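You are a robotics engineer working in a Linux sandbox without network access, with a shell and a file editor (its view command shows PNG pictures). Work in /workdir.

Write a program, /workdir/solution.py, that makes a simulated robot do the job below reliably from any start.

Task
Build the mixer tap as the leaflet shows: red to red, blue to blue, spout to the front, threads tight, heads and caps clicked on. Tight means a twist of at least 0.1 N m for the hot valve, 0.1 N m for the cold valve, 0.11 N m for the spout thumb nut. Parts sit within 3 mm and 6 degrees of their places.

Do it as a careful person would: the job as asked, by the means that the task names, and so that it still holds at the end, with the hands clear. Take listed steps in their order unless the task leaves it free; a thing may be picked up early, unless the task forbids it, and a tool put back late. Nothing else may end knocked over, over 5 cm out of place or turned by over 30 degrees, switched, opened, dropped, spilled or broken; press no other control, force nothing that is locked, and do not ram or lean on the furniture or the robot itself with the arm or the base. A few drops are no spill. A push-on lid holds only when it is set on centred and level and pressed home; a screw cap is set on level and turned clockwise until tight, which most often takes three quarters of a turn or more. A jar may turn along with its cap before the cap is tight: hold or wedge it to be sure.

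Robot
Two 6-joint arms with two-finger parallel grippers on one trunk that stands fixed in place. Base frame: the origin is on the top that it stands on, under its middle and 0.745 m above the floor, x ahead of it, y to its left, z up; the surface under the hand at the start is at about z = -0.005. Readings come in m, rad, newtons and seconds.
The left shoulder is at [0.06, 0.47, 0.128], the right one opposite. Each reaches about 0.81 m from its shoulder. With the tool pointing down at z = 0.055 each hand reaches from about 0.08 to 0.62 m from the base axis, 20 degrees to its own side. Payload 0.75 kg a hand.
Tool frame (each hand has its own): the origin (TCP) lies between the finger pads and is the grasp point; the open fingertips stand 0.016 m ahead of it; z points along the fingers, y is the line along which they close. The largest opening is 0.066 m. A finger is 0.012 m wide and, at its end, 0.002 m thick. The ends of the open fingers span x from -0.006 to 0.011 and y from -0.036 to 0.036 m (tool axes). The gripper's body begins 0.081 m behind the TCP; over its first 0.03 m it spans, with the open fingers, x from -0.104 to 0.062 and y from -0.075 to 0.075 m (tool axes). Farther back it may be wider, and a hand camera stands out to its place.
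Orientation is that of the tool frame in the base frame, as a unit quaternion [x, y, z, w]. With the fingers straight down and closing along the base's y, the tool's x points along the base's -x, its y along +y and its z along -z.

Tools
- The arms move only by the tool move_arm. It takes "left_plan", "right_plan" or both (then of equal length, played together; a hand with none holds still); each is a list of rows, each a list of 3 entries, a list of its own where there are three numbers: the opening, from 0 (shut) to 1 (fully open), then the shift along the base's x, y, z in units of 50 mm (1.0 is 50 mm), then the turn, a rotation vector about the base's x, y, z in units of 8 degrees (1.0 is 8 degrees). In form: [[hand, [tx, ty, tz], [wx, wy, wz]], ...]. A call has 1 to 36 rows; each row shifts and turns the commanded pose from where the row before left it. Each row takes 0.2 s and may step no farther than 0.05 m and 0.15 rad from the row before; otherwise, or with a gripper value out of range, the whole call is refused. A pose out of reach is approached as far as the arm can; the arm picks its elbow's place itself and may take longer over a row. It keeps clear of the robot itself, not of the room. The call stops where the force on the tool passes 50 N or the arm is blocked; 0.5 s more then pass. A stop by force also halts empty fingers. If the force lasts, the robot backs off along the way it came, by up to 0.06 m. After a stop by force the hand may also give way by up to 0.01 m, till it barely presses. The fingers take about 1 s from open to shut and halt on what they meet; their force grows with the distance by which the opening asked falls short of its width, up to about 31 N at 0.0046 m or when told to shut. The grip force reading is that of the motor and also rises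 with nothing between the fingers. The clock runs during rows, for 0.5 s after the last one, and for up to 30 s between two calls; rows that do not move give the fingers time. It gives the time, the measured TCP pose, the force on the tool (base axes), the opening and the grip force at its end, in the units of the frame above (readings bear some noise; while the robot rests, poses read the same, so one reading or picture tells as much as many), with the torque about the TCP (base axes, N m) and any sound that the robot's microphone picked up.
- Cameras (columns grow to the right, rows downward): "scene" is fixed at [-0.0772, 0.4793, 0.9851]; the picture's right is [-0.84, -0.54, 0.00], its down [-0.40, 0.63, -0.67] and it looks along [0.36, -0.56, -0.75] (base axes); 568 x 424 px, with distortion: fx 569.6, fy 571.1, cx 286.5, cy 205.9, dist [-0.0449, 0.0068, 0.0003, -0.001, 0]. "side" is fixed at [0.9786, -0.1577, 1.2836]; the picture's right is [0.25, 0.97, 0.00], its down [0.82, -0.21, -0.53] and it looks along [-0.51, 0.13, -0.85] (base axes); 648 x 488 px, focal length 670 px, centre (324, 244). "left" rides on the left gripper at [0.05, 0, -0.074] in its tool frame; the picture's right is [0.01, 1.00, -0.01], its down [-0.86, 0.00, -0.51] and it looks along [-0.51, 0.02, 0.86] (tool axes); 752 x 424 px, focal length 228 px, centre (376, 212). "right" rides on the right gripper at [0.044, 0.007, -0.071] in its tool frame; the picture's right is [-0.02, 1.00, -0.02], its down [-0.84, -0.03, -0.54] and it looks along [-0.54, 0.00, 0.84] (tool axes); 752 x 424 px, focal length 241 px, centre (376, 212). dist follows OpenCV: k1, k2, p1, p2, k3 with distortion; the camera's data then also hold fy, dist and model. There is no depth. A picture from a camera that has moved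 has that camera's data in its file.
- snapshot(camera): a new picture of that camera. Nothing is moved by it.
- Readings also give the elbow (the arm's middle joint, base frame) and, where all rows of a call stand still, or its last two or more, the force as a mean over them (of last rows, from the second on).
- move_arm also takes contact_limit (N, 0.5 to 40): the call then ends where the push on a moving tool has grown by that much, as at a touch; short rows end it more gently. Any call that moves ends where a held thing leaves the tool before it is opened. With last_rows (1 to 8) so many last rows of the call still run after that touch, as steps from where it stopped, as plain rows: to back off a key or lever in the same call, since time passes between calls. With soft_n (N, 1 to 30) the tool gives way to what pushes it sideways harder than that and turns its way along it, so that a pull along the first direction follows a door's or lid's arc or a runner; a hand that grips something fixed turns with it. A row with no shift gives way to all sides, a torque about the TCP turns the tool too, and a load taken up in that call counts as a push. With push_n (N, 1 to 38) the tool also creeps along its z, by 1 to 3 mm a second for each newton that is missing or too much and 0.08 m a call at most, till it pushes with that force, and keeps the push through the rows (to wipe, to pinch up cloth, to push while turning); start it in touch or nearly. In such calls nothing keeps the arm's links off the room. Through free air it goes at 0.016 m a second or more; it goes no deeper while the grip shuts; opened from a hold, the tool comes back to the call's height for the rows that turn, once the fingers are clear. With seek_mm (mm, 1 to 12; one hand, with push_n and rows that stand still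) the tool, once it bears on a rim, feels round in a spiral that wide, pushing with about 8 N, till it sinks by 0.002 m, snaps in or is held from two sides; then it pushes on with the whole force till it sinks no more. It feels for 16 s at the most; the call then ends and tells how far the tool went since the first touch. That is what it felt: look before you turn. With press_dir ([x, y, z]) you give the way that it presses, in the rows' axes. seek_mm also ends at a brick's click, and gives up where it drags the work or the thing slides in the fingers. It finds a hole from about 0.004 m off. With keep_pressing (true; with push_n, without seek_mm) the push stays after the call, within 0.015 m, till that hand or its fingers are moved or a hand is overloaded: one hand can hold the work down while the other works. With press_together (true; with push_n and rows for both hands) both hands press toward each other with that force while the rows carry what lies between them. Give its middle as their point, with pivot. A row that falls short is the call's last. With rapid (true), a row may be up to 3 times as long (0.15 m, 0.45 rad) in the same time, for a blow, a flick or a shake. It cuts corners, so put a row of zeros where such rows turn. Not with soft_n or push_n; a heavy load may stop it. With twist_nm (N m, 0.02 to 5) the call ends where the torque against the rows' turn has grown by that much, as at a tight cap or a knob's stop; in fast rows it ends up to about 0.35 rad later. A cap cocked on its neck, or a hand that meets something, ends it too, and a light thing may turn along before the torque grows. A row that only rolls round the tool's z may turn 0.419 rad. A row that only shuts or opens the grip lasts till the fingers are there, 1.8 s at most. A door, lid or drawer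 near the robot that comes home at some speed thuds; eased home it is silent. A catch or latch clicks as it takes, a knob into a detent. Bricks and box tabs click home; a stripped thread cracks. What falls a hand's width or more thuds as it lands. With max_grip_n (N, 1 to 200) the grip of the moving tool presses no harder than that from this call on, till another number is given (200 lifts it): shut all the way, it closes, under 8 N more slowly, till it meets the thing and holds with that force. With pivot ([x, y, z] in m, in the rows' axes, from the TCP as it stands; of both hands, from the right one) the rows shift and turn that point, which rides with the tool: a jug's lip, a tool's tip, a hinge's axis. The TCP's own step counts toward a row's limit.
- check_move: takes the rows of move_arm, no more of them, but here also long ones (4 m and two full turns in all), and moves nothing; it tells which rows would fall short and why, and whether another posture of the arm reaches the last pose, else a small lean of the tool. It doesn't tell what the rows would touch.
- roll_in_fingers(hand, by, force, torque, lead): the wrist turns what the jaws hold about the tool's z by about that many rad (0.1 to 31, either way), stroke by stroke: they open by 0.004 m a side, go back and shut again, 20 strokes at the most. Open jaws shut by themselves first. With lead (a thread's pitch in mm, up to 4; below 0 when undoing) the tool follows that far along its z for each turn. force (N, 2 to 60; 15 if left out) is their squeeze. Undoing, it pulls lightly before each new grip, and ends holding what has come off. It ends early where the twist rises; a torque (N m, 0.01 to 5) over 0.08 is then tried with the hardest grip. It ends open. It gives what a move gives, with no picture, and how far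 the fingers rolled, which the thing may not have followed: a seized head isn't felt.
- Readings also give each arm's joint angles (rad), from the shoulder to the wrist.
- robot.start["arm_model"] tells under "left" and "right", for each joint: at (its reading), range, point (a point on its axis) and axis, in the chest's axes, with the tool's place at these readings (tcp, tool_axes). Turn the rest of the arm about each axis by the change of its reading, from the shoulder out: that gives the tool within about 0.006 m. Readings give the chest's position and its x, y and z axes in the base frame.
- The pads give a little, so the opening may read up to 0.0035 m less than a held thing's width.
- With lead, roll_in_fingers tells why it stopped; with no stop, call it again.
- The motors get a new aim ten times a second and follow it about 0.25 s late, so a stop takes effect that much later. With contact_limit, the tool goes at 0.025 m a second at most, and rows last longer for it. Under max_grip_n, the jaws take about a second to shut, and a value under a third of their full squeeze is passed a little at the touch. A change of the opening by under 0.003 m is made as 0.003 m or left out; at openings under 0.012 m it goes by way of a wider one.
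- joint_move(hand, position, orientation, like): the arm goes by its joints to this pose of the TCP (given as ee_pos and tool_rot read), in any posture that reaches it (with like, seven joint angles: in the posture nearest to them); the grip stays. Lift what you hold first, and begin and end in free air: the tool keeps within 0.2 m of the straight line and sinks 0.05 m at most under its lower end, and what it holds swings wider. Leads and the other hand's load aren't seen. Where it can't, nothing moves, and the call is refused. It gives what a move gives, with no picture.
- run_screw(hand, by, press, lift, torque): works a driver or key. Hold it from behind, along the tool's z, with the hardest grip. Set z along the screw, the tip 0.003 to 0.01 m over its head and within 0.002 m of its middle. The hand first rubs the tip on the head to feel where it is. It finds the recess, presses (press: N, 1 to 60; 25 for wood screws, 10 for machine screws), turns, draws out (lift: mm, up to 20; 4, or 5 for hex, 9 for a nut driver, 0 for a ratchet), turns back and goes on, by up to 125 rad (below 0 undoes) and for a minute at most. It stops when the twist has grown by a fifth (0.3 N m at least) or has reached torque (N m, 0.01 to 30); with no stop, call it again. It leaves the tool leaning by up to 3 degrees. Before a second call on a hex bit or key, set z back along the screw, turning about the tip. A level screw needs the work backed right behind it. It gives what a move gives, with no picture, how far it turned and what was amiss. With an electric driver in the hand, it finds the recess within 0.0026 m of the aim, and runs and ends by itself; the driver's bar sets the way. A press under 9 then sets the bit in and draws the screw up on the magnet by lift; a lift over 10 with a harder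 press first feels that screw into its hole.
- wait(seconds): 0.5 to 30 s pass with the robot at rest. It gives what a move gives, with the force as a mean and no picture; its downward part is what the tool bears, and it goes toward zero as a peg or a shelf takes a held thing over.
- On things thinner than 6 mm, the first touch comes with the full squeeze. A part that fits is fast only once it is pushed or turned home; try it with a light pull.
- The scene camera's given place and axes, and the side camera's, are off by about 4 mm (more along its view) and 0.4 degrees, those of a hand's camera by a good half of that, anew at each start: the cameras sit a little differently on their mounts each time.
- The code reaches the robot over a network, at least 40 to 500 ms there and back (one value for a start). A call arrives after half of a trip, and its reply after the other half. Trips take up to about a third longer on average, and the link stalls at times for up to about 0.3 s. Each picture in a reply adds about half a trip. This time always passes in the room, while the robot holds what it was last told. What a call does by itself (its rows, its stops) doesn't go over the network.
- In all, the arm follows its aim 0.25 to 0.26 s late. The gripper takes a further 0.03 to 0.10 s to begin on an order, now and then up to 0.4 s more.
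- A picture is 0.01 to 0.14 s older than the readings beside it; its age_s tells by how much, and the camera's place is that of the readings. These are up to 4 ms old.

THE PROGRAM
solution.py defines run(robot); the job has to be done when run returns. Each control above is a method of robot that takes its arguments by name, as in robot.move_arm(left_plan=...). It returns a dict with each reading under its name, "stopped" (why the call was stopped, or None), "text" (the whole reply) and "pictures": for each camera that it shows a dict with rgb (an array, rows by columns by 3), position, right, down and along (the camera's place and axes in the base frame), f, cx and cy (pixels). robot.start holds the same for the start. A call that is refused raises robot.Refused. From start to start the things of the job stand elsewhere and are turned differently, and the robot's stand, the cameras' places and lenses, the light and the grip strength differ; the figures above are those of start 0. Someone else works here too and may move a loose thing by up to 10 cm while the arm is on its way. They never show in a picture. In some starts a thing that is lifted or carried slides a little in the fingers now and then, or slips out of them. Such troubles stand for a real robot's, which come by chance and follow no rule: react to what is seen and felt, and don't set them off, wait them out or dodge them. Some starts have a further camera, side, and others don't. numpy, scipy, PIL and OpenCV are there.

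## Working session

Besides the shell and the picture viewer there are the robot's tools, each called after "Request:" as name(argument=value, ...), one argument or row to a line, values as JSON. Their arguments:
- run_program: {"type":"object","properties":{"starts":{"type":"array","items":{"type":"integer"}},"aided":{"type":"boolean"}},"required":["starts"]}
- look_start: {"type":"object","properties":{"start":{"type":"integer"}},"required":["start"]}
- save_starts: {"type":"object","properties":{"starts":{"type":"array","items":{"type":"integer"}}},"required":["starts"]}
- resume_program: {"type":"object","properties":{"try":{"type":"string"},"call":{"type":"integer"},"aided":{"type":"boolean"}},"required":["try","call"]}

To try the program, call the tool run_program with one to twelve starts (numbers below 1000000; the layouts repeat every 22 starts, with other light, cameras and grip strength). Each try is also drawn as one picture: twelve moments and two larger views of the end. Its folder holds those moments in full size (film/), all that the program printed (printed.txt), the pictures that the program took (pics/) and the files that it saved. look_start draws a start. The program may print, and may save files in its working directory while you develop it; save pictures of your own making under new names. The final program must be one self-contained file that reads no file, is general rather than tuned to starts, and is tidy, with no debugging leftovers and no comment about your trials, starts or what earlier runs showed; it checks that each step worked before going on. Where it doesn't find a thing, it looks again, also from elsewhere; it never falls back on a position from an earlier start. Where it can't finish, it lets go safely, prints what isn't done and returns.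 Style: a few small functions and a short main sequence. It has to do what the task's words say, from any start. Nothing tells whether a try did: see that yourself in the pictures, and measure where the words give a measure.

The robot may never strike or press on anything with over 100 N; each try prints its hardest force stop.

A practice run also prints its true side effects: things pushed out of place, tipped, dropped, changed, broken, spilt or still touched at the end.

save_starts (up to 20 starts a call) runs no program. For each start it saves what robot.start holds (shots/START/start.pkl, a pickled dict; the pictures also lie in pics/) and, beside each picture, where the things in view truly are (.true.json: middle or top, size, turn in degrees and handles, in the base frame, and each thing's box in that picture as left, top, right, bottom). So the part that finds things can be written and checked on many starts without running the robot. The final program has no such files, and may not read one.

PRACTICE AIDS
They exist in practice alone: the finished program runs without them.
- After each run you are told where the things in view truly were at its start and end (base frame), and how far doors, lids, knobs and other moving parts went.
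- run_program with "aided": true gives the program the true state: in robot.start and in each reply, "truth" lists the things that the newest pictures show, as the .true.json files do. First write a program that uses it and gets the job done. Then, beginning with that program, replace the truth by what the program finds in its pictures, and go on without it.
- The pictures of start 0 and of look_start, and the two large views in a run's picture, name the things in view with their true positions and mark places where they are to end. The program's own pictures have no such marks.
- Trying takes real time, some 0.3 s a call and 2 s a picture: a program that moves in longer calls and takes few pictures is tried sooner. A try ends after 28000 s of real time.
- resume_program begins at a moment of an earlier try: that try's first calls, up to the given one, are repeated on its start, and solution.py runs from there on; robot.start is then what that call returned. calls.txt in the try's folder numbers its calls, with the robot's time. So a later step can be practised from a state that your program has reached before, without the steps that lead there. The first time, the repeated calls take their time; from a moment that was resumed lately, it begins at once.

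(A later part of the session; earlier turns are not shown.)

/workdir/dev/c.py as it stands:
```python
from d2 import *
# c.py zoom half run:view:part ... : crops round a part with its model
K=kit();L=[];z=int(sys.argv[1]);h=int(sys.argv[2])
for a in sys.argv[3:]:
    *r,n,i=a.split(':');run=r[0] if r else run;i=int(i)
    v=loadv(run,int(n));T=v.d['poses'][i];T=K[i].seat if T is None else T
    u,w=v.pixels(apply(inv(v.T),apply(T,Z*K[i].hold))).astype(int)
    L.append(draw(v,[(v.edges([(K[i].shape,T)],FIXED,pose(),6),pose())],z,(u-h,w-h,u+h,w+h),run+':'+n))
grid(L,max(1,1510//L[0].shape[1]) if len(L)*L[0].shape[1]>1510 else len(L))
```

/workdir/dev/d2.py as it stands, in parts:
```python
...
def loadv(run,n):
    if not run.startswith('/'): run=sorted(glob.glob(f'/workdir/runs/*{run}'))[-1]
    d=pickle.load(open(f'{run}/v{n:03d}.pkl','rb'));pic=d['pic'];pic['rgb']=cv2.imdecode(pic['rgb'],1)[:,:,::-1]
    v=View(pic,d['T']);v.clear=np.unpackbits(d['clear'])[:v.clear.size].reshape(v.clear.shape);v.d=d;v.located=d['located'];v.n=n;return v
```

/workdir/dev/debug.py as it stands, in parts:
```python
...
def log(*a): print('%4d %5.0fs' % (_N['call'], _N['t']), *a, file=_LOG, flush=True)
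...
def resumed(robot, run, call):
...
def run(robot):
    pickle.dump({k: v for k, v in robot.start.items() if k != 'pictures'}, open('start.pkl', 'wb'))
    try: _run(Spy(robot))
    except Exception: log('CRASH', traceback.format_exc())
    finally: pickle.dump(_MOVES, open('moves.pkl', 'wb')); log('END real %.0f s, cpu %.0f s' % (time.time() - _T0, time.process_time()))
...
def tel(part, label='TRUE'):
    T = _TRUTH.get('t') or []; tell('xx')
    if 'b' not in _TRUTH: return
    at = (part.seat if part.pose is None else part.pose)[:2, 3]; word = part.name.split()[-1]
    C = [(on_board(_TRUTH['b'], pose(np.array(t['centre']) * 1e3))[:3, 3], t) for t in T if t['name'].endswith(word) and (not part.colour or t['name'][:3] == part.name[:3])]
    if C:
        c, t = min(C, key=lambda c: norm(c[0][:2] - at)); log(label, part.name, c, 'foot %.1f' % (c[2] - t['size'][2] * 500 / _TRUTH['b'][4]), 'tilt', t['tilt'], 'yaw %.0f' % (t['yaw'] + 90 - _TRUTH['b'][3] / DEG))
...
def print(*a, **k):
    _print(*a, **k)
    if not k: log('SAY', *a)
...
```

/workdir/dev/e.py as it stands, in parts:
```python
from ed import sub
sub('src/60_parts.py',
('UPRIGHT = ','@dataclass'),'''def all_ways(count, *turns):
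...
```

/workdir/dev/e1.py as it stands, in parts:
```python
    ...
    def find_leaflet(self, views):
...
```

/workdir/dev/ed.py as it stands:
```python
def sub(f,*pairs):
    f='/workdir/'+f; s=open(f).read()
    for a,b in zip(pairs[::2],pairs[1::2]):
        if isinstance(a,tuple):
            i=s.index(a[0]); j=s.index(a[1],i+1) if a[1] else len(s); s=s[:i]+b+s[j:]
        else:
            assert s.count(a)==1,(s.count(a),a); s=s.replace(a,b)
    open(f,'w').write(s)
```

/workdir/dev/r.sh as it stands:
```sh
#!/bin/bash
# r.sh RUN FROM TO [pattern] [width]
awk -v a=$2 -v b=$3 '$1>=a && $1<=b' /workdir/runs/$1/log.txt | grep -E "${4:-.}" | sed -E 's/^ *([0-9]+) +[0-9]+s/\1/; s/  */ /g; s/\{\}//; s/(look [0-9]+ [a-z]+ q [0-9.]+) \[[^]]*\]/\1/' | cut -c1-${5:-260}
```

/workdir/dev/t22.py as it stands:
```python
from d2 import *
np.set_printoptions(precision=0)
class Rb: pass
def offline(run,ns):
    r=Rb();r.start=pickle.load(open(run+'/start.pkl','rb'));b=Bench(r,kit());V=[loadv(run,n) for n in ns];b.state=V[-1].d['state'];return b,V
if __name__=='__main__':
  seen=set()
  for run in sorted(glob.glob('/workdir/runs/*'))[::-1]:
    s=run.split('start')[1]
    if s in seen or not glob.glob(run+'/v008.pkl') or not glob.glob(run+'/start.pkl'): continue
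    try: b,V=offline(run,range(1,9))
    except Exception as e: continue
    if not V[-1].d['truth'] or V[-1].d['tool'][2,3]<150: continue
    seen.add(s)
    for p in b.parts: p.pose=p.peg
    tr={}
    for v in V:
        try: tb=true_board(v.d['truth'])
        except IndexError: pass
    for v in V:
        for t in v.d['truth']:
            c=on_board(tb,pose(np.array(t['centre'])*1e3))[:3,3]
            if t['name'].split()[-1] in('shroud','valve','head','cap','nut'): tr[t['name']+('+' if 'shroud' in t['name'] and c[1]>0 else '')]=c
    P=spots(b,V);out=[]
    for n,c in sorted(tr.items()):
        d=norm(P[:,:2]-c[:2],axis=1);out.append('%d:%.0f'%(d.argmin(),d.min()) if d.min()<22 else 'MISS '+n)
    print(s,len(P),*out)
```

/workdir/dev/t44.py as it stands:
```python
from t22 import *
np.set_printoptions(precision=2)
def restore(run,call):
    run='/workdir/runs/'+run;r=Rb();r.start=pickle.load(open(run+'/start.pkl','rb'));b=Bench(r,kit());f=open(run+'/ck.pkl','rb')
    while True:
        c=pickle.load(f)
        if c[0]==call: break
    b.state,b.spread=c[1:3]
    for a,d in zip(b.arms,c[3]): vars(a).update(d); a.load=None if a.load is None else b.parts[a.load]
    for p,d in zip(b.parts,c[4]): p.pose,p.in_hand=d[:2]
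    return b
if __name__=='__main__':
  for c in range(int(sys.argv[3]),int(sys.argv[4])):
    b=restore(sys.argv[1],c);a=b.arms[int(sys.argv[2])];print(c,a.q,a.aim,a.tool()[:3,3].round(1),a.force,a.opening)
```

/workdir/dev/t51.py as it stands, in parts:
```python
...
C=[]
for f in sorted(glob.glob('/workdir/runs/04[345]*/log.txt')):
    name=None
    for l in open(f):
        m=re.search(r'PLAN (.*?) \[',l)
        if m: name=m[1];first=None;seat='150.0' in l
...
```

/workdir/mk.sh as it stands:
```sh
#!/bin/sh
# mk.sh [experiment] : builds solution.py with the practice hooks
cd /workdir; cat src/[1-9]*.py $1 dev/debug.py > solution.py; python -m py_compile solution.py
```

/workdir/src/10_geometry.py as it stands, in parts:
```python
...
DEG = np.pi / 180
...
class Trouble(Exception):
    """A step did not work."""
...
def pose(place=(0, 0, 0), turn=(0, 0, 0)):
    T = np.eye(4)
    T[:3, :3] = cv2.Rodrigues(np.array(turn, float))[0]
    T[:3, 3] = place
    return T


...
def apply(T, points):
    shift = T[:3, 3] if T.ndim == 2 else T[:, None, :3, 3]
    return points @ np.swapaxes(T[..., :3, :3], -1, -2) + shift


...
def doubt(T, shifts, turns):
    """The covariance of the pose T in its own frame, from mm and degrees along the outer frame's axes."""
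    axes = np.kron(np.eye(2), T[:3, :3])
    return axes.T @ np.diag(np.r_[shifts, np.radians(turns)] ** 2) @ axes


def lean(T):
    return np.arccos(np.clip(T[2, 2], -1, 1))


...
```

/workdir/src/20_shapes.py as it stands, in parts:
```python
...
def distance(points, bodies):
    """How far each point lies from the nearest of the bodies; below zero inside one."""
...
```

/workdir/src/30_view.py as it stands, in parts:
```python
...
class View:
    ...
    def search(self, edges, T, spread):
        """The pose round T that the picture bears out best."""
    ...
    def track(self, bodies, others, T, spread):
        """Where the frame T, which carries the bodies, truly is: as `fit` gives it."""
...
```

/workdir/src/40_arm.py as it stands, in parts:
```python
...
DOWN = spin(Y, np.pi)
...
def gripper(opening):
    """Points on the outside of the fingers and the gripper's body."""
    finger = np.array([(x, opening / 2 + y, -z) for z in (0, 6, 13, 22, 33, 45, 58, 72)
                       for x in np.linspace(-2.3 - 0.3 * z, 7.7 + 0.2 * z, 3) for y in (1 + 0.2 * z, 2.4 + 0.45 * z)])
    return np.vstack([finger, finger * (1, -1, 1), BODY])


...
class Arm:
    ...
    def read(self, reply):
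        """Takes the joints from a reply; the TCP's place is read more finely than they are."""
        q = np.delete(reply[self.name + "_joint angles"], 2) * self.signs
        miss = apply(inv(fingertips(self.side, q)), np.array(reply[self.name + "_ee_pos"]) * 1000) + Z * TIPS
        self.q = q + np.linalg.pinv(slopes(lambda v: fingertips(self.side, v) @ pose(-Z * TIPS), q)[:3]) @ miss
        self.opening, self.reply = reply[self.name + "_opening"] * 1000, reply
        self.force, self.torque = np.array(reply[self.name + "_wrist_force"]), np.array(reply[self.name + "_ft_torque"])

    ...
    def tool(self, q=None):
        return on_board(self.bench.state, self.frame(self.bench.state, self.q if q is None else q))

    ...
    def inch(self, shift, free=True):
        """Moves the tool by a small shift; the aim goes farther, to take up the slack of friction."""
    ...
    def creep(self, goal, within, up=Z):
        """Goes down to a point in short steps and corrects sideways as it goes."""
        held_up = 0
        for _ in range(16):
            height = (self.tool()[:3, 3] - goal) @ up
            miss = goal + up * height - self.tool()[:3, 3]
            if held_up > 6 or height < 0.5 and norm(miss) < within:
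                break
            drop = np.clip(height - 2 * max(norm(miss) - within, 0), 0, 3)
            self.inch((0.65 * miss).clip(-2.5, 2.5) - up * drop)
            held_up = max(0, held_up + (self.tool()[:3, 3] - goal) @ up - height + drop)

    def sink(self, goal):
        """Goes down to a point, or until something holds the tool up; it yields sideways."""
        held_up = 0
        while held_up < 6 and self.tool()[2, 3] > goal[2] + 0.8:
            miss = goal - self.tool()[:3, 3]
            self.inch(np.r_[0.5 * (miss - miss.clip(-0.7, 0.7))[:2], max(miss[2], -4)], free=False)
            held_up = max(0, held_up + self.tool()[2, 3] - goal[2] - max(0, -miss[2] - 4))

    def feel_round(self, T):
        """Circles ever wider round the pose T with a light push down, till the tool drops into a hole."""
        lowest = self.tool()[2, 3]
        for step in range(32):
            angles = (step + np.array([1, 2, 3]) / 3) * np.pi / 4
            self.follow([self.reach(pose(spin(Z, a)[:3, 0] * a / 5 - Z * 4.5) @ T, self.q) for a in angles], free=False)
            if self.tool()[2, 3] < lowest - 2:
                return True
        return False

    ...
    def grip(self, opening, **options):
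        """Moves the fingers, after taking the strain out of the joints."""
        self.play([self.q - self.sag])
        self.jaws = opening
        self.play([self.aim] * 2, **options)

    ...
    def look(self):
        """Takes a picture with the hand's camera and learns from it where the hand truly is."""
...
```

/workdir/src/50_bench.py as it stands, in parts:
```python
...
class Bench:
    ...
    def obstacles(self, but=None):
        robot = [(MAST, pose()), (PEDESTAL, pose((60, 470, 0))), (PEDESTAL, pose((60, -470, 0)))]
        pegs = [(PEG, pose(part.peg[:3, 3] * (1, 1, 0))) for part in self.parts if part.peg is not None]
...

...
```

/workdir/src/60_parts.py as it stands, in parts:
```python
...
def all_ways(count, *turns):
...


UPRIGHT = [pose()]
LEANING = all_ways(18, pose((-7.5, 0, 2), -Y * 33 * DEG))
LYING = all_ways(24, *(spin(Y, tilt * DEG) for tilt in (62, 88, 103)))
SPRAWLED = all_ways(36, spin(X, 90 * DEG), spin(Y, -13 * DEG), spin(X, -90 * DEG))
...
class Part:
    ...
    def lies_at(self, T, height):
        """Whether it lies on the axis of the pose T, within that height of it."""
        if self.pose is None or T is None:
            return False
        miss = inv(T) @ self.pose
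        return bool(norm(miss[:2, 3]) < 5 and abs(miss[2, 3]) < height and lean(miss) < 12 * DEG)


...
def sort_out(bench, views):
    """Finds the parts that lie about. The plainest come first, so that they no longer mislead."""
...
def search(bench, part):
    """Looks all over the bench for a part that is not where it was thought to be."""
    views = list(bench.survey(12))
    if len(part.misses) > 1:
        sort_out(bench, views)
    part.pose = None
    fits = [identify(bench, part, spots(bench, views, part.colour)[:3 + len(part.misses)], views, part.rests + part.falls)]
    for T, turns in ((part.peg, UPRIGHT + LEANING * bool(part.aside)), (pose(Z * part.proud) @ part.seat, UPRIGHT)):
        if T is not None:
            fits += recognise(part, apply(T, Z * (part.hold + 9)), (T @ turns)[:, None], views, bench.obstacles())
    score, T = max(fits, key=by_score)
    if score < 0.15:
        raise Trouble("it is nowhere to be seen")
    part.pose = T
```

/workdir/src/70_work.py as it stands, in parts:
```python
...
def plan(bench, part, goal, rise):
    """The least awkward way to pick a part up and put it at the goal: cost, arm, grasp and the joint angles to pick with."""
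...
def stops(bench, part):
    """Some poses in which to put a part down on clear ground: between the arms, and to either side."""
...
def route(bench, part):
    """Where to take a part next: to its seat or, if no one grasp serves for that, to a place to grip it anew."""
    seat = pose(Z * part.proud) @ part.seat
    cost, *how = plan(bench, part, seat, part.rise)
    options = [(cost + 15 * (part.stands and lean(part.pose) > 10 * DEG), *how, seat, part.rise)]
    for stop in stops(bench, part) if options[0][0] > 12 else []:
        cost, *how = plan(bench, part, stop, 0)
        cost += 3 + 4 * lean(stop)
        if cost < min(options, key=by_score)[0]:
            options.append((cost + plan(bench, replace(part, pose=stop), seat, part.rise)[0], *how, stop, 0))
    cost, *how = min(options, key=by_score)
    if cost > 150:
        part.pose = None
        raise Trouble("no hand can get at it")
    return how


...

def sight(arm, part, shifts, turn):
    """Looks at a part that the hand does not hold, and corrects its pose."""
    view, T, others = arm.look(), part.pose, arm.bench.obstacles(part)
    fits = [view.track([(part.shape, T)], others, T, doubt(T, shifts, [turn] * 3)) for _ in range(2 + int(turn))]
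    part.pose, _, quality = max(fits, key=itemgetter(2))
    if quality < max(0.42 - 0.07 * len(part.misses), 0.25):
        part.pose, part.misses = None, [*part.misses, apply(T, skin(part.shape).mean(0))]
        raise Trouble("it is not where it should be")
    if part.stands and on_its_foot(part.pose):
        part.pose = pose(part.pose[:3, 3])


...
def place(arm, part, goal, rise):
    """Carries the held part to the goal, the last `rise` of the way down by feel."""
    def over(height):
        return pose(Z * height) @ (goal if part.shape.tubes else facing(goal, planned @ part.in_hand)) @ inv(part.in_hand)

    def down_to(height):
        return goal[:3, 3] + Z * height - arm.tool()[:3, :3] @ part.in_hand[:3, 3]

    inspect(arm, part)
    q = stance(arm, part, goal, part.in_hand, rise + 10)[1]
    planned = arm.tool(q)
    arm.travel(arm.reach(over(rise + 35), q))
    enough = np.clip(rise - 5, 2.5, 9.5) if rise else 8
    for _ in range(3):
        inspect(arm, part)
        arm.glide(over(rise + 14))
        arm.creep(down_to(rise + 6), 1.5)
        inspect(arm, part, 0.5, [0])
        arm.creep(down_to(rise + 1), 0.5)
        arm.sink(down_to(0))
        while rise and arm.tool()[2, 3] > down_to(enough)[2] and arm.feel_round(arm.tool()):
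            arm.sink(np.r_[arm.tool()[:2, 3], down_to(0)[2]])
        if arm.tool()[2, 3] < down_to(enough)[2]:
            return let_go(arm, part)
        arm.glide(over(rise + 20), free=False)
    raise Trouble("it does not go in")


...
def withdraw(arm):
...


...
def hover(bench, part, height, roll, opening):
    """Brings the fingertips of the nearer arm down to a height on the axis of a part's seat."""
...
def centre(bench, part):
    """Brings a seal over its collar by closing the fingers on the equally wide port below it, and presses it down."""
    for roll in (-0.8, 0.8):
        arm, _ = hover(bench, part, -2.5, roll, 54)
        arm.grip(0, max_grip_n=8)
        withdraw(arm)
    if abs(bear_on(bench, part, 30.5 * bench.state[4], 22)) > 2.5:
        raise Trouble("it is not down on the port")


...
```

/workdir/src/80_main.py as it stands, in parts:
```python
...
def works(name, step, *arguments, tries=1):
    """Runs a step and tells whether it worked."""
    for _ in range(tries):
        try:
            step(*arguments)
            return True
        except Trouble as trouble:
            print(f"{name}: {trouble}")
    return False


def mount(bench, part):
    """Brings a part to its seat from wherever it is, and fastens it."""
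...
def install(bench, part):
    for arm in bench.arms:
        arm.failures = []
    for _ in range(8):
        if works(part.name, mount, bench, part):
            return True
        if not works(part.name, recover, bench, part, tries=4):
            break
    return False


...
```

```bash
cd /workdir/dev && ./r.sh 045_start27 195 320 "sight|inspect|TRUE|FINAL|SAY|grip|sink|PLAN|FOUND|PRESS|!" 200 | head -50;  grep -h -B1 "TRUE .* seal" ../runs/04[345]*/log.txt | grep "TRUE .* seal" | awk '$0~/foot 9/' | sed -E 's/.*seal \[ *([-0-9.]+) +([-0-9.]+) +([-0-9.]+) *\] foot [0-9.]+ tilt ([0-9]+).*/\1 \2 \4/' | awk '{y=$2>0?$2-90:$2+90; printf "%.1f/%d ", sqrt($1*$1+y*y), $3}'
```

```text
198 grip 0.0 {'max_grip_n': 200} -> 5.0 33.3 tool [-96.2 -89.6 16.2] scale 0.967
200 inspect [-4.4 -14.6 -2.1 lean 22.2 to -92] -> [-3.4 -14.3 -1.5 lean 20.9 to -94] q 0.75 0.75 open 5.0 at [-92.6 -104.2 54.3 lean 32.5 to -91]
204 inspect [-3.4 -14.3 -1.5 lean 20.9 to -94] -> [-3.4 -14.2 -1.5 lean 20.2 to -93] q 0.72 0.76 open 5.0 at [1.7 -88.7 135.8 lean 0.6 to -177]
209 inspect [-3.4 -14.2 -1.5 lean 20.2 to -93] -> [-3.4 -14.2 -1.4 lean 20.4 to -92] q 0.67 0.64 open 5.0 at [0.1 -90.5 103.7 lean 0.6 to 19]
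220 sink 0.2 0.2 2.1 | 0.2 0.1 2.1 | 0.2 0.2 2.1 | 0.3 0.2 2.1
222 grip 21.0  -> 20.8 0.0 tool [-13.1 -81.3 94.2] scale 0.967
224 sight [0.3 -89.8 100.9 lean 0.7 to -122] -> none q 0.42 cold seal
224 TRUE cold seal [ -2.5 -83.4 96.8] foot 94.8 tilt 15 yaw 103
224 SAY cold seal: it is not where it should be
227 grip 36.8  -> 37.0 0.0 tool [-23. -78.3 121.2] scale 0.967
264 FOUND cold seal [-53.4 46.1 10.0 lean 33.0 to 140]
264 TRUE cold seal [ 0.5 89.6 95.8] foot 93.7 tilt 0 yaw 209
264 PLAN cold seal [-53.4 46.1 10.0 lean 33.0 to 140] cost 25.3 102.0 inf inf inf inf inf inf inf inf 102.6 inf inf inf inf inf inf inf inf 101.9 inf inf inf inf inf inf inf inf right hand [-2.5 14.7 
268 sight [-53.4 46.1 10.0 lean 33.0 to 140] -> none q 0.21 cold seal
268 TRUE cold seal [ -2.5 -83.4 96.8] foot 94.8 tilt 15 yaw 103
268 SAY cold seal: it is not where it should be
271 grip 66.0  -> 66.0 0.1 tool [-49.2 41.5 64.4] scale 0.966
311 FOUND cold seal [-97.8 -101.1 5.9 lean 0.1 to -43]
311 TRUE cold seal [ -2.5 -83.4 96.8] foot 94.8 tilt 15 yaw 103
315 sight [-97.8 -101.1 5.9 lean 0.1 to -43] -> none q 0.28 cold seal
315 TRUE cold seal [ -2.5 -83.4 96.8] foot 94.8 tilt 15 yaw 103
315 SAY cold seal: it is not where it should be
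318 grip 66.0  -> 66.0 0.2 tool [-103.7 -96.8 60.7] scale 0.966
104.7/32 1.1/2 97.6/33 0.2/4 0.8/1 99.2/32 0.2/1 106.4/32 1.3/5 107.3/33 0.7/1 104.5/32 0.4/5 1.6/5 105.6/32 105.6/32 1.4/5 99.8/33 1.1/1 103.7/33 3.3/8 98.9/33 1.5/4 105.8/33 5.0/9 99.5/33 0.7/2 103.3/32 1.5/3 106.6/32 1.5/4 103.7/32 0.9/2 99.0/32 1.6/2 106.7/33 2.3/7 100.0/32 1.2/5 1.2/5 2.0/0 103.7/33 4.4/9 101.3/33 0.6/4 1.1/4 1.0/4 107.1/34 107.1/34 1.5/4 101.8/33 4.3/9 99.7/32 2.1/6 99.9/32 2.3/6 103.8/32 0.3/3 107.0/33 0.9/4 105.6/33 1.0/5 0.6/5 0.6/7 101.9/33 7.1/15 0.6/0 7.1/15 7.1/15 7.1/15 7.1/15 7.1/15 7.1/15 
```

```bash
cd /workdir/dev && cat > t54.py <<'E'
from t44 import *
import re
np.set_printoptions(precision=1)
R=[]
for f in sorted(glob.glob('/workdir/runs/04[345]*/log.txt')):
    name=None;st=0
    for l in open(f):
        m=re.search(r'PLAN (.*?) \[',l)
        if m: name=m[1];st=0
        if not name or not name.endswith('seal'): continue
        if '  sink' in l: c=int(l.split()[0]);st=1
        m=re.search(r'TRUE .* seal \[ *(\S+) +(\S+) +(\S+?) *\].*tilt (\d+)',l)
        if m and st:
            st=0;run=f.split('/')[-2];B=[restore(run,c+k) for k in (0,1,2)];i=[a.load is not None for a in B[0].arms].index(True);T=[b.arms[i].tool() for b in B];p=B[0].arms[i].load
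            P=T[0]@p.in_hand;out=(T[0]-P)[:3,3]*(1,1,0);out/=norm(out);M=np.array([out,np.cross(Z,out),Z]);tr=np.array([float(m[1]),float(m[2]),0])-p.seat[:3,3]*(1,1,0)
            R.append((norm(tr),run[-7:],'held',M@(P-p.seat)[:3,3],'tip %.1f'%T[0][2,3],'relax',M@(T[1]-T[0])[:3,3],'open',M@(T[2]-T[1])[:3,3],'true',(M@tr)[:2],m[4]))
for r in sorted(R): print(*r[1:])
E
python t54.py | sed -E 's/ +/ /g'
```

```text
Traceback (most recent call last):
  File "/workdir/dev/t54.py", line 14, in <module>
    st=0;run=f.split('/')[-2];B=[restore(run,c+k) for k in (0,1,2)];i=[a.load is not None for a in B[0].arms].index(True);T=[b.arms[i].tool() for b in B];p=B[0].arms[i].load
                                                                      ~~~~~~~~~~~~~~~~~~~~~~~~~~~~~~~~~~~~~~~~~~~~~^^^^^^
ValueError: True is not in list
```

```bash
cd /workdir/dev && sed -i "s/i=\[a.load is not None for a in B\[0\].arms\].index(True)/i=arm/; s/p=B\[0\].arms\[i\].load/p=B[0].parts[int(name[0]=='c')]/; s/if m: name=m\[1\];st=0/if m: name=m[1];st=0;arm=int('right hand' in l)/" t54.py; python t54.py | sed -E 's/ +/ /g'
```

```text
Traceback (most recent call last):
  File "/workdir/dev/t54.py", line 17, in <module>
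    for r in sorted(R): print(*r[1:])
             ~~~~~~^^^
ValueError: The truth value of an array with more than one element is ambiguous. Use a.any() or a.all()
```

```bash
cd /workdir/dev && sed -i "s/in sorted(R):/in sorted(R,key=by_score):/" t54.py; python t54.py | sed -E 's/ +/ /g; s/\[ /[/g; s/ \]/]/g'
```

```text
start12 held [0.2 0.1 4.8] tip 97.0 relax [0. 0.5 0.] open [0.1 -0.2 -0.] true [-0.1 -0.1] 1
start11 held [-0.5 -0.6 6.2] tip 96.5 relax [-0. -0. 0.] open [-0.1 0.1 -0.] true [0.2 0.1] 4
start25 held [0.1 0.1 5.3] tip 97.4 relax [-0.1 0.1 0.] open [0.2 0. 0.] true [-0.2 0.2] 3
start14 held [-0.3 0.1 5.8] tip 97.2 relax [0. 0.1 -0.] open [0.4 0.1 0.4] true [0.1 -0.4] 5
_start8 held [0.2 0. 6.3] tip 97.3 relax [-0. -0.1 0.] open [0.6 -2.4 -0.6] true [0.6 -0.] 4
start26 held [-0.3 0.7 5.6] tip 97.0 relax [0. -0.5 0.2] open [0.1 0.2 -0.] true [-0.5 0.3] 5
start27 held [0.2 0.2 4.7] tip 98.1 relax [-0.5 0.1 0.4] open [0.2 -0.2 0.8] true [0.4 0.5] 7
start13 held [-0.4 0.1 5.8] tip 97.2 relax [0.5 -0.2 -0.1] open [3. -1.8 -1.6] true [0.6 0.3] 1
start11 held [-0.5 0.1 4.9] tip 96.8 relax [0. 0. 0.] open [1.4 -0.3 -0.5] true [-0.6 -0.4] 2
start12 held [0.4 0. 4.9] tip 97.1 relax [0.1 -0.3 -0.1] open [0. 0. 0.] true [-0.8 0.1] 1
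start25 held [0.4 0.9 6.1] tip 96.8 relax [-0.1 -0.4 0.1] open [1.6 -0.9 -3.2] true [0. 0.9] 4
start16 held [-0.7 0.2 5.6] tip 96.0 relax [0.2 -0.3 -0.] open [-0.1 0.1 0.] true [0.6 0.7] 2
start20 held [-0.6 -1.2 5.9] tip 97.3 relax [0. 0. 0.] open [0.1 -0.5 -0.] true [-0.9 -0.5] 4
start26 held [0.1 -0.4 6.3] tip 97.2 relax [0. -0. 0.1] open [0.2 0. 0.] true [-1. -0.2] 5
start16 held [0.3 0.2 5.3] tip 96.7 relax [0.1 -0.2 -0.1] open [0.2 0.1 0.1] true [-0.9 -0.7] 1
start11 held [0.1 -1.2 5.9] tip 96.4 relax [0.1 -0.6 -0.] open [0.2 -0.1 -0.] true [0.8 -0.8] 2
start20 held [-0.2 -0.5 5.7] tip 97.1 relax [-0. -0. 0.1] open [0.1 -0. -0.] true [-0.3 -1.1] 4
start19 held [0.4 -1.1 5.1] tip 97.2 relax [0.1 -0.1 0.] open [0.2 0. -0.1] true [-0.4 -1.1] 5
start20 held [0.1 0.2 5.] tip 96.8 relax [-0.4 -1.9 0.2] open [0.5 1.3 -0.] true [-0.6 -1.1] 5
start13 held [0.2 0.1 4.7] tip 96.1 relax [-1.1 0.8 0.4] open [-0.1 -0.3 -0.4] true [-1.2 -0.4] 5
start16 held [0.1 -1.3 6.] tip 97.4 relax [0.1 -0. -0.1] open [4.4 -0.8 -0.1] true [0.4 -1.4] 5
start13 held [-0.4 0.8 7.6] tip 97.9 relax [-0.2 1.2 -0.] open [0.4 0.1 -0.2] true [1.3 0.8] 3
start13 held [0.3 -0.6 5.3] tip 96.5 relax [-0. -0.2 -0.] open [0.1 0.4 0.] true [0.1 -1.5] 4
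_start8 held [0.2 0.5 5.3] tip 97.1 relax [-0. 0. -0.1] open [0.2 0.1 -0.] true [0.7 1.3] 4
start22 held [-0.2 -1.3 5.7] tip 97.4 relax [-0.2 0.1 0.1] open [0.2 -0.1 -0.] true [-1. -1.1] 4
start16 held [-0.1 -0. 4.8] tip 96.8 relax [-0. 0.1 -0.] open [0.6 0. -0.1] true [-0.6 -1.5] 2
start14 held [0.1 -0.4 5.3] tip 96.6 relax [0. -0. 0.1] open [0.1 -1. 0.1] true [-0.8 1.4] 5
start20 held [-0.3 0.1 5.2] tip 96.5 relax [-0. -0.3 0.1] open [0.3 0.2 -0.1] true [-1.3 -1.5] 0
start24 held [-0.6 1.6 5.4] tip 97.5 relax [-0.1 -0.1 0.1] open [0.1 -0. -0.] true [-0.5 2.] 6
start19 held [-0.5 1. 4.8] tip 96.7 relax [-0.2 0.6 0.] open [0.2 -0.9 -0.] true [-1.7 1.6] 7
start24 held [0.3 -1.5 5.3] tip 97.2 relax [0.2 0.3 0.1] open [0.4 -0.4 -0.1] true [-0.5 -2.3] 6
_start8 held [2.3 -0.5 5.4] tip 96.5 relax [0.1 -1.7 -2.3] open [3.3 0. -1.1] true [3. -1.3] 8
start22 held [0.5 -0.2 5.] tip 96.6 relax [0.6 0.4 -0.4] open [0.2 -0. -0.1] true [-3.8 -2.1] 9
_start8 held [2.3 -1.5 5.7] tip 96.5 relax [0.4 0. -0.1] open [1. -0. 0.2] true [4.3 -0.7] 9
start11 held [0.1 0.9 5.] tip 97.3 relax [-0. 0.5 0.] open [0.3 0.1 -0.] true [1.9 4.6] 9
start27 held [-0.1 -0.3 6.6] tip 97.3 relax [0.1 0. -0.] open [1.4 -0.8 -3.] true [5.4 -4.5] 15
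```

```bash
cd /workdir/dev && cat > e2.py <<'E'
from ed import sub
sub('src/40_arm.py',
('        held_up = 0\n        for _ in range(16):','    def feel_round('),'''        held_up = 0
        for _ in range(16):
            height = (self.tool()[:3, 3] - goal) @ up
            miss = goal + up * height - self.tool()[:3, 3]
            if held_up > 7 or -1.8 < height < 0.5 and norm(miss) < within:
                break
            drop = np.clip(height - 2 * max(norm(miss) - within, 0), min(height + 1, 0), 3)
            self.inch((0.65 * miss).clip(-2.5, 2.5) - up * drop)
            held_up = max(0, held_up + drop - 1.5 * abs((self.tool()[:3, 3] - goal) @ up - height))
            within += 0.03

    def sink(self, goal):
        """Goes down to a point, or until something holds the tool up; it yields sideways."""
        held_up = 0
        while held_up < 7 and self.tool()[2, 3] > goal[2] + 0.8:
            miss = goal - self.tool()[:3, 3]
            self.inch(np.r_[0.5 * (miss - miss.clip(-0.7, 0.7))[:2], max(miss[2], -4)], free=False)
            held_up = max(0, held_up + self.tool()[2, 3] - goal[2] - max(0, -miss[2] - 4))

''',
'for step in range(32):','for step in range(40):')
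sub('src/60_parts.py',
('    for stop in stops(bench, part) if','    cost, *how = min(options'),'''    for stop in stops(bench, part):
        toll, best = 3 + 4 * lean(stop), min(options, key=by_score)[0]
        cost, *how = plan(bench, part, stop, 0) if toll + 2 < best else [best]
        if toll + cost < best:
            options.append((toll + cost + plan(bench, replace(part, pose=stop), seat, part.rise)[0], *how, stop, 0))
''')
sub('src/70_work.py',
'''    enough = np.clip(rise - 5, 2.5, 9.5) if rise else 8
    for _ in range(3):
''','''    for enough in np.add(np.clip(rise - 5, 2.5, 9.5) if rise else 8, (0, 0.7, 1.4)):
''')
E
python e2.py; cat > x6.py <<'E'
def run(robot):
    bench = resumed(robot,'045_start27',224); arm=bench.arms[1]; part=bench.parts[1]; arm.read(robot.start); part.pose=part.seat
    for roll in (-0.8, 0.8, -0.8, 0.8):
        arm, T = hover(bench, part, -2.5, roll, 58)
        arm.look();tel(part)
        arm.grip(35*bench.state[4], max_grip_n=5)
        arm.look();tel(part)
        if arm.opening/bench.state[4]>39.5:
            for _ in range(2):
                arm.inch(Z*2.5, free=False); arm.look();tel(part); log('open', arm.opening, arm.force)
        withdraw(arm);arm.look();tel(part)
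E
cd ..; ./mk.sh dev/x6.py
```

```text
Traceback (most recent call last):
  File "/workdir/dev/e2.py", line 24, in <module>
    sub('src/60_parts.py',
    ~~~^^^^^^^^^^^^^^^^^^^
  File "/workdir/dev/ed.py", line 5, in sub
    i=s.index(a[0]); j=s.index(a[1],i+1) if a[1] else len(s); s=s[:i]+b+s[j:]
ValueError: substring not found
```

Request:
resume_program(
  try="045_start27",
  call=224,
  aided=true,
)

```text
start 27: the program ran to its end; ended at 366 s after 77 calls; force stops 0; side effects: none; picture: runs/046_start27/film.png
truly, at the start (base frame, m): valve seal middle [0.244, 0.048, 0.021], turned -101.0 degrees; valve shroud middle [0.365, 0.117, 0.022], turned -178.0 degrees; valve seal middle [0.248, -0.145, 0.021], turned -97.0 degrees; valve shroud middle [0.303, -0.197, 0.022], turned -98.0 degrees; spout bearing middle [0.299, -0.303, 0.021], turned -107.0 degrees; swivel spout middle [0.439, -0.05, 0.041], turned 1.0 degrees; hot valve middle [0.291, 0.113, 0.023], turned 11.0 degrees; hot tap head middle [0.418, 0.15, 0.027], turned 61.0 degrees; hot index cap middle [0.266, -0.013, 0.018], turned -164.0 degrees; cold valve middle [0.445, -0.398, 0.012], turned 98.0 degrees; cold tap head middle [0.425, -0.206, 0.027], turned -119.0 degrees; cold index cap middle [0.246, -0.08, 0.018], turned -11.0 degrees; spout thumb nut middle [0.377, -0.291, 0.02], turned 49.0 degrees; mixer body middle [0.342, -0.047, 0.084], turned -89.0 degrees; mixer tap board middle [0.342, -0.047, 0.022], turned -89.0 degrees; mixer tap leaflet middle [0.599, -0.007, 0.132], turned -89.0 degrees
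truly, at the end (base frame, m): valve seal middle [0.342, 0.04, 0.104], turned 120.0 degrees; valve shroud middle [0.366, 0.118, 0.022], turned -178.0 degrees; valve seal middle [0.344, -0.133, 0.106], turned 19.0 degrees; valve shroud middle [0.303, -0.196, 0.022], turned -98.0 degrees; spout bearing middle [0.299, -0.302, 0.021], turned -107.0 degrees; swivel spout middle [0.44, -0.05, 0.041], turned 1.0 degrees; hot valve middle [0.292, 0.113, 0.023], turned 12.0 degrees; hot tap head middle [0.419, 0.15, 0.027], turned 61.0 degrees; hot index cap middle [0.267, -0.013, 0.018], turned -164.0 degrees; cold valve middle [0.445, -0.398, 0.012], turned 98.0 degrees; cold tap head middle [0.426, -0.205, 0.027], turned -119.0 degrees; cold index cap middle [0.247, -0.079, 0.018], turned -11.0 degrees; spout thumb nut middle [0.377, -0.291, 0.02], turned 49.0 degrees; mixer body middle [0.343, -0.047, 0.084], turned -89.0 degrees; mixer tap board middle [0.343, -0.046, 0.022], turned -89.0 degrees; mixer tap leaflet middle [0.599, -0.007, 0.132], turned -89.0 degrees
```

```bash
cd /workdir/dev && grep -l "def route" ../src/*; python - <<'E'
s=open('e2.py').read();s='from ed import sub\n'+s[s.index("sub('src/60_parts.py'"):].replace('60_parts','70_work');exec(s)
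E
./r.sh 046_start27 0 999 "TRUE|grip|open|creep|CRASH" 200 | head -60
```

```text
../src/70_work.py
236 creep 0.1 -1.0 7.2 | 0.1 -0.6 2.5 | 0.3 -0.4 1.5 | 0.8 0.2 0.5 | -0.4 -0.7 -2.1 | -1.2 -1.5 -2.6 | -0.9 -0.4 -0.4
237 TRUE cold seal [ -2.5 -83.4 96.8] foot 94.8 tilt 15 yaw 103
239 grip 33.8 {'max_grip_n': 5} -> 36.6 6.2 tool [ -0.3 -89.9 91.3] scale 0.967
240 TRUE cold seal [ -1.4 -82.4 96.8] foot 94.8 tilt 17 yaw 103
242 grip 52.6  -> 52.5 0.0 tool [ -0.3 -90. 91.3] scale 0.967
244 TRUE cold seal [ -1.4 -82.4 96.8] foot 94.8 tilt 17 yaw 103
253 creep 0.1 -0.6 9.9 | 1.2 0.7 4.6 | 0.6 0.8 2.0 | -0.6 -0.1 -0.4
254 TRUE cold seal [ -1.4 -82.4 96.8] foot 94.8 tilt 17 yaw 103
256 grip 33.8 {'max_grip_n': 5} -> 41.6 6.2 tool [ -2. -87.5 91.5] scale 0.967
257 TRUE cold seal [ -1.5 -83.4 99.9] foot 97.9 tilt 24 yaw 105
259 TRUE cold seal [ -1.5 -85.5 97.9] foot 95.8 tilt 9 yaw 108
259 open 35.6 [-2.1 -1.5 -0.1]
261 TRUE cold seal [ -1.5 -88.6 98.9] foot 96.8 tilt 10 yaw 108
261 open 35.6 [-3.7 -3.7 -2.3]
263 grip 51.6  -> 51.8 0.0 tool [ -3.1 -89.2 95.7] scale 0.967
265 TRUE cold seal [ -1.5 -88.6 98.9] foot 96.8 tilt 9 yaw 108
276 creep 1.4 0.0 7.0 | 1.7 0.5 6.0 | -0.5 -0.6 1.2 | -1.6 -0.3 -1.0 | -1.5 0.1 -1.3 | -0.7 0.3 -1.1
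277 TRUE cold seal [ -1.5 -88.6 98.9] foot 96.8 tilt 9 yaw 108
279 grip 33.8 {'max_grip_n': 5} -> 36.6 6.7 tool [ -0.3 -90.3 90.8] scale 0.967
280 TRUE cold seal [ -0.5 -87.6 98.9] foot 96.8 tilt 9 yaw 108
282 grip 52.6  -> 52.5 0.0 tool [ -0.3 -90.3 90.8] scale 0.967
284 TRUE cold seal [ -0.5 -87.6 97.9] foot 95.8 tilt 9 yaw 108
293 creep -1.1 0.9 8.3 | -0.3 -0.7 4.7 | 0.2 -0.1 0.6 | 0.5 0.2 0.1
294 TRUE cold seal [ -0.5 -87.6 97.9] foot 95.8 tilt 9 yaw 108
296 grip 33.8 {'max_grip_n': 5} -> 37.3 5.1 tool [ 0.7 -89.6 92.2] scale 0.967
297 TRUE cold seal [ -0.5 -88.6 97.9] foot 95.8 tilt 7 yaw 107
299 grip 53.3  -> 53.1 0.0 tool [ 0.7 -89.7 92.2] scale 0.967
301 TRUE cold seal [ -0.5 -88.6 97.9] foot 95.8 tilt 7 yaw 108
```

```bash
cd /workdir/dev && cat > e3.py <<'E'
from ed import sub
sub('src/60_parts.py',
'LYING = all_ways(24','ASKEW = all_ways(8, pose((-5, 0, -3), -Y * 13 * DEG))\nLYING = all_ways(24',
'''        miss = inv(T) @ self.pose
        return bool(norm(miss[:2, 3]) < 5 and abs(miss[2, 3]) < height and lean(miss) < 12 * DEG)
''','''        miss, play = inv(T) @ self.pose, 9 if self.aside else 5
        return bool(norm(miss[:2, 3]) < play and abs(miss[2, 3]) < height and lean(miss) < 2.4 * play * DEG)
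''',
'(pose(Z * part.proud) @ part.seat, UPRIGHT)):','(pose(Z * part.proud) @ part.seat, UPRIGHT + ASKEW)):')
sub('src/70_work.py',
'''roll, 54)
        arm.grip(0, max_grip_n=8)
''','''roll, 58)
        arm.grip(33 * bench.state[4], max_grip_n=8)
        if arm.opening > 39.8 * bench.state[4]:
            arm.inch(Z * 5, free=False)
            raise Trouble("it hung over the port's edge and was drawn up")
''')
E
python e3.py; cat > t55.py <<'E'
from t44 import *
np.set_printoptions(precision=1)
def PA(T): return 'none' if T is None else '[%.1f %.1f %.1f lean %.1f to %.0f]' % (*T[:3, 3], lean(T) / DEG, np.arctan2(T[1, 2], T[0, 2]) / DEG)
b=restore('045_start27',223);p=b.parts[1];v=loadv('045_start27',34);T=p.pose
for sh,turn in (((2,2,3),3),((3,3,3),5),((4,4,3),8),((5,5,7),7)):
    print([ '%.2f %s'%(f[2],PA(f[0])) for f in (v.track([(p.shape,T)],b.obstacles(p),T,doubt(T,sh,[turn]*3)) for _ in range(3))])
for ns in (range(35,45),range(46,56)):
    V=[loadv('045_start27',n) for n in ns];b.survey=lambda s:V;b.find_leaflet(V);p.misses=[]
    old=recognise
    def recognise(*a):
        r=old(*a)
        if r: m=max(r,key=by_score);print('  %.2f'%m[0],PA(m[1]))
        return r
    import d2;d2.recognise=recognise
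    search(b,p);print(PA(p.pose));recognise=d2.recognise=old
E
python t55.py
```

```text
['0.42 [-3.9 -87.3 99.3 lean 2.3 to 152]', '0.39 [-3.7 -87.2 99.0 lean 2.1 to 142]', '0.42 [-3.9 -87.3 99.4 lean 1.9 to 145]']
['0.58 [-3.0 -84.9 98.2 lean 13.9 to 98]', '0.60 [-2.9 -84.7 98.0 lean 14.6 to 99]', '0.60 [-3.0 -84.7 98.2 lean 14.4 to 97]']
['0.64 [-3.0 -84.7 98.1 lean 15.2 to 99]', '0.48 [-3.8 -89.6 100.7 lean 10.1 to -59]', '0.84 [-3.4 -84.9 98.8 lean 15.3 to 94]']
['0.62 [-2.8 -84.7 97.9 lean 14.7 to 100]', '0.62 [-2.7 -84.6 97.7 lean 14.8 to 100]', '0.64 [-3.0 -85.4 98.1 lean 9.6 to 102]']
  0.37 [-83.6 186.1 9.3 lean 29.1 to -141]
  0.49 [83.9 -156.3 10.0 lean 33.0 to -100]
  0.39 [-53.4 46.1 10.0 lean 33.0 to 140]
  0.41 [-97.5 -100.0 6.8 lean 0.1 to -103]
  0.59 [-1.7 -84.4 96.0 lean 13.6 to 104]
[-1.7 -84.4 96.0 lean 13.6 to 104]
  0.30 [-55.9 162.4 9.9 lean 34.3 to 57]
  0.38 [31.8 180.4 10.0 lean 28.3 to -131]
  0.29 [-72.1 36.7 13.9 lean 29.6 to -143]
  0.40 [-97.4 -99.5 7.5 lean 0.0 to 40]
  0.60 [-1.6 -84.1 95.6 lean 13.5 to 103]
[-1.6 -84.1 95.6 lean 13.5 to 103]
```

```bash
cd /workdir/dev && cat > e4.py <<'E'
from ed import sub
sub('src/70_work.py',
('def sight(','    if quality < max('),'''def sight(arm, part, shifts, turn):
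    """Looks at a part that the hand does not hold, and corrects its pose."""
    def trial(wider):
        found, _, quality = view.track([(part.shape, T)], others, T, doubt(T, shifts, [turn] * 3) * (1 + wider) ** 2)
        return quality - 0.08 * wider, found

    view, T, others = arm.look(), part.pose, arm.bench.obstacles(part)
    quality, part.pose = max(map(trial, [0, 1] * (2 + int(turn))), key=by_score)
''')
sub('src/80_main.py',
('    for _ in range(8):\n        if works','    return False\n\n\ndef run'),'''    for attempt in range(9):
        if works(part.name, mount, bench, part):
            return True
        if not works(part.name, recover, bench, part, tries=4):
            break
        if attempt % 3 == 2:
            part.pose = None
''')
E
python e4.py; cat > t56.py <<'E'
from t44 import *
np.set_printoptions(precision=1)
def PA(T): return 'none' if T is None else '[%.1f %.1f %.1f lean %.1f to %.0f]' % (*T[:3, 3], lean(T) / DEG, np.arctan2(T[1, 2], T[0, 2]) / DEG)
import d2;old=plan
def plan(*a):
    r=old(*a);print('%.1f'%r[0],end=' ');return r
d2.plan=plan
b=restore('045_start22',60);V=[loadv('045_start22',n) for n in range(1,11)];b.find_leaflet(V);sort_out(b,V)
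for b,i in ((b,2),(restore('045_start20',757),7)):
    p=b.parts[i];print(PA(p.pose));r=route(b,p);print(r[0].name,PA(DOWN@r[1]),r[2],PA(r[3]),PA(r[0].tool(r[2])@DOWN),distance(apply(r[0].tool(r[2]),gripper(p.gape)),b.obstacles(p)).min())
E
python t56.py
```

```text
[153.3 168.5 -2.7 lean 70.9 to 56]
10.0 left [22.6 0.0 1.6 lean 80.0 to 180] [-0.8  0.5  1.8  0.5  0.5  1. ] [0.0 90.0 88.4 lean 0.0 to 0] [168.1 185.5 0.0 lean 30.4 to 159] 0.7911771030267971
[80.5 153.6 -1.0 lean 0.0 to 38]
7.5 1.1 0.9 left [0.1 0.0 -6.8 lean 10.0 to 180] [-0.7  0.8  1.  -0.1  1.5 -0.7] [-230.0 60.0 -12.0 lean 0.0 to 0] [81.5 153.6 5.7 lean 10.0 to -0] 5.330610192796106
```

```bash
cd /workdir/dev && for r in 044_start19 045_start27 044_start8 045_start24; do N=$(grep -E "PLAN spout" ../runs/$r/log.txt | head -1 | awk '{print $1}'); ./r.sh $r $N $((N+45)) "PLAN|inspect|sink|look" 200 | grep -v "^$N look" | tail -n +1 | sed -E 's/inspect .* -> /inspect /' | head -11; echo; done
```

```text
1145 PLAN spout [100.0 64.0 0.6 lean 2.0 to -90] cost 2.3 right hand [6.4 0.0 -15.4 lean 20.0 to 180] q [0.8 0.8 1. 0.4 1.2 1.9] to [0.0 0.0 94.6 lean 0.0 to 0] 0.6s
1150 look 131 right q 0.75 tool [102.5 53.5 68. ]
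1152 look 132 right q 0.86 tool [99.8 65.8 35.2]
1164 look 133 right q 0.76 tool [101. 64.8 50.8]
1164 inspect [7.5 -0.1 -15.1 lean 20.2 to -180] q 0.43 0.41 open 35.7 at [101.2 63.4 34.0 lean 1.8 to -73]
1171 look 134 right q 0.67 tool [ 3.7 -0.8 183.4]
1171 inspect [8.4 -0.3 -15.8 lean 20.3 to 180] q 0.42 0.44 open 35.7 at [1.3 -1.1 165.8 lean 0.4 to -6]
1177 look 135 right q 0.61 tool [ 1.6 1.1 158.1]
1177 inspect [8.2 -0.4 -15.7 lean 20.4 to 180] q 0.61 0.46 open 35.7 at [-0.7 0.9 140.5 lean 0.4 to -67]
1184 sink -0.0 0.0 41.0 | 0.7 0.4 38.1 | 1.2 1.1 38.1 | 1.6 1.4 38.0 | 0.5 -1.4 37.9

1257 PLAN spout [100.0 64.0 0.6 lean 2.0 to -90] cost 2.6 right hand [6.4 0.0 -15.4 lean 20.0 to 180] q [0.8 0.8 0.9 0.4 1.2 2.3] to [0.0 0.0 94.6 lean 0.0 to 0] 0.5s
1262 look 177 right q 0.68 tool [99.5 51.8 72.3]
1264 look 178 right q 0.67 tool [102.9 63.8 39.3]
1282 look 179 right q 0.59 tool [98.5 63.7 48.4]
1282 inspect [8.4 0.6 -13.3 lean 23.8 to -179] q 0.48 0.59 open 34.3 at [98.9 60.6 33.0 lean 2.9 to 82]
1289 look 180 right q 0.65 tool [ 2.7 2.6 181.8]
1289 inspect [8.4 0.8 -13.2 lean 23.9 to -178] q 0.61 0.61 open 34.3 at [0.2 2.1 166.3 lean 0.5 to -26]
1295 look 181 right q 0.66 tool [ 1.9 1.2 154.1]
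1295 inspect [8.4 0.6 -13.2 lean 23.9 to -178] q 0.66 0.58 open 34.3 at [-0.4 0.8 138.6 lean 0.2 to -111]
1301 sink -0.1 -0.2 41.5 | 0.5 0.4 39.0 | 0.7 0.5 39.1 | 1.1 1.2 39.5

1225 PLAN spout [100.0 64.0 0.6 lean 2.0 to -90] cost 3.7 right hand [6.4 0.0 -15.4 lean 20.0 to 180] q [0.8 1. 0.6 0.3 1.3 2.3] to [0.0 0.0 94.6 lean 0.0 to 0] 0.4s
1230 look 138 right q 0.77 tool [100. 51.8 70.5]
1232 look 139 right q 0.75 tool [101.8 65.5 37.5]
1245 look 140 right q 0.75 tool [100.9 62.4 49.5]
1245 inspect [3.4 0.4 -11.8 lean 20.1 to -179] q 0.50 0.50 open 35.9 at [101.1 63.5 37.2 lean 1.5 to -81]
1252 look 141 right q 0.69 tool [ -1.1 2. 180.4]
1252 inspect [4.2 0.6 -11.6 lean 20.0 to -179] q 0.59 0.61 open 35.9 at [-1.1 1.5 168.0 lean 0.2 to -11]
1257 look 142 right q 0.70 tool [ -0.5 0.1 151.8]
1257 inspect [4.2 0.7 -11.6 lean 20.0 to -178] q 0.70 0.57 open 35.9 at [-0.6 -0.5 139.5 lean 0.3 to 39]
1265 sink -0.3 -0.1 40.1 | 0.2 1.1 39.7 | 0.1 1.1 39.8 | -1.7 -2.8 39.1

1067 PLAN spout [100.0 64.0 0.6 lean 2.0 to -90] cost 2.7 right hand [6.4 0.0 -15.4 lean 20.0 to 180] q [0.8 0.9 0.8 0.3 1.2 2.5] to [0.0 0.0 94.6 lean 0.0 to 0] 0.7s
1072 look 123 right q 0.66 tool [98.6 52.4 70.3]
1074 look 124 right q 0.64 tool [100.9 66.1 37.9]
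1088 look 125 right q 0.66 tool [99.1 65.6 56.1]
1088 inspect [7.6 0.5 -15.7 lean 19.8 to -179] q 0.58 0.59 open 36.6 at [99.3 64.0 38.7 lean 1.2 to -64]
1095 look 126 right q 0.68 tool [ 1.6 1.8 184.4]
1095 inspect [8.7 0.7 -16.5 lean 19.6 to -178] q 0.53 0.55 open 36.6 at [-1.2 1.2 165.9 lean 0.5 to 50]
1100 look 127 right q 0.67 tool [ 2.2 0.2 158.7]
1100 inspect [8.7 0.6 -16.7 lean 19.6 to -178] q 0.67 0.54 open 36.6 at [-0.4 -0.2 140.0 lean 0.1 to -151]
1111 sink -0.4 -0.3 40.9 | -0.4 0.2 39.3 | -0.2 -0.3 35.0 | -0.4 0.1 31.0 | -0.3 0.1 26.5 | -0.5 -0.0 22.6 | -0.5 0.1 18.5 | -0.8 0.0 14.5 | -0.8 -0.2 10.3 | -0.7 -0.2 5.9 | -0.5 -0.5 0.5
```

```bash
cd /workdir/dev && python c.py 3 82 044_start19:132:11 135:11 045_start27:178:11 181:11 044_start8:142:11 045_start24:127:11
```

```text
(no output)
```

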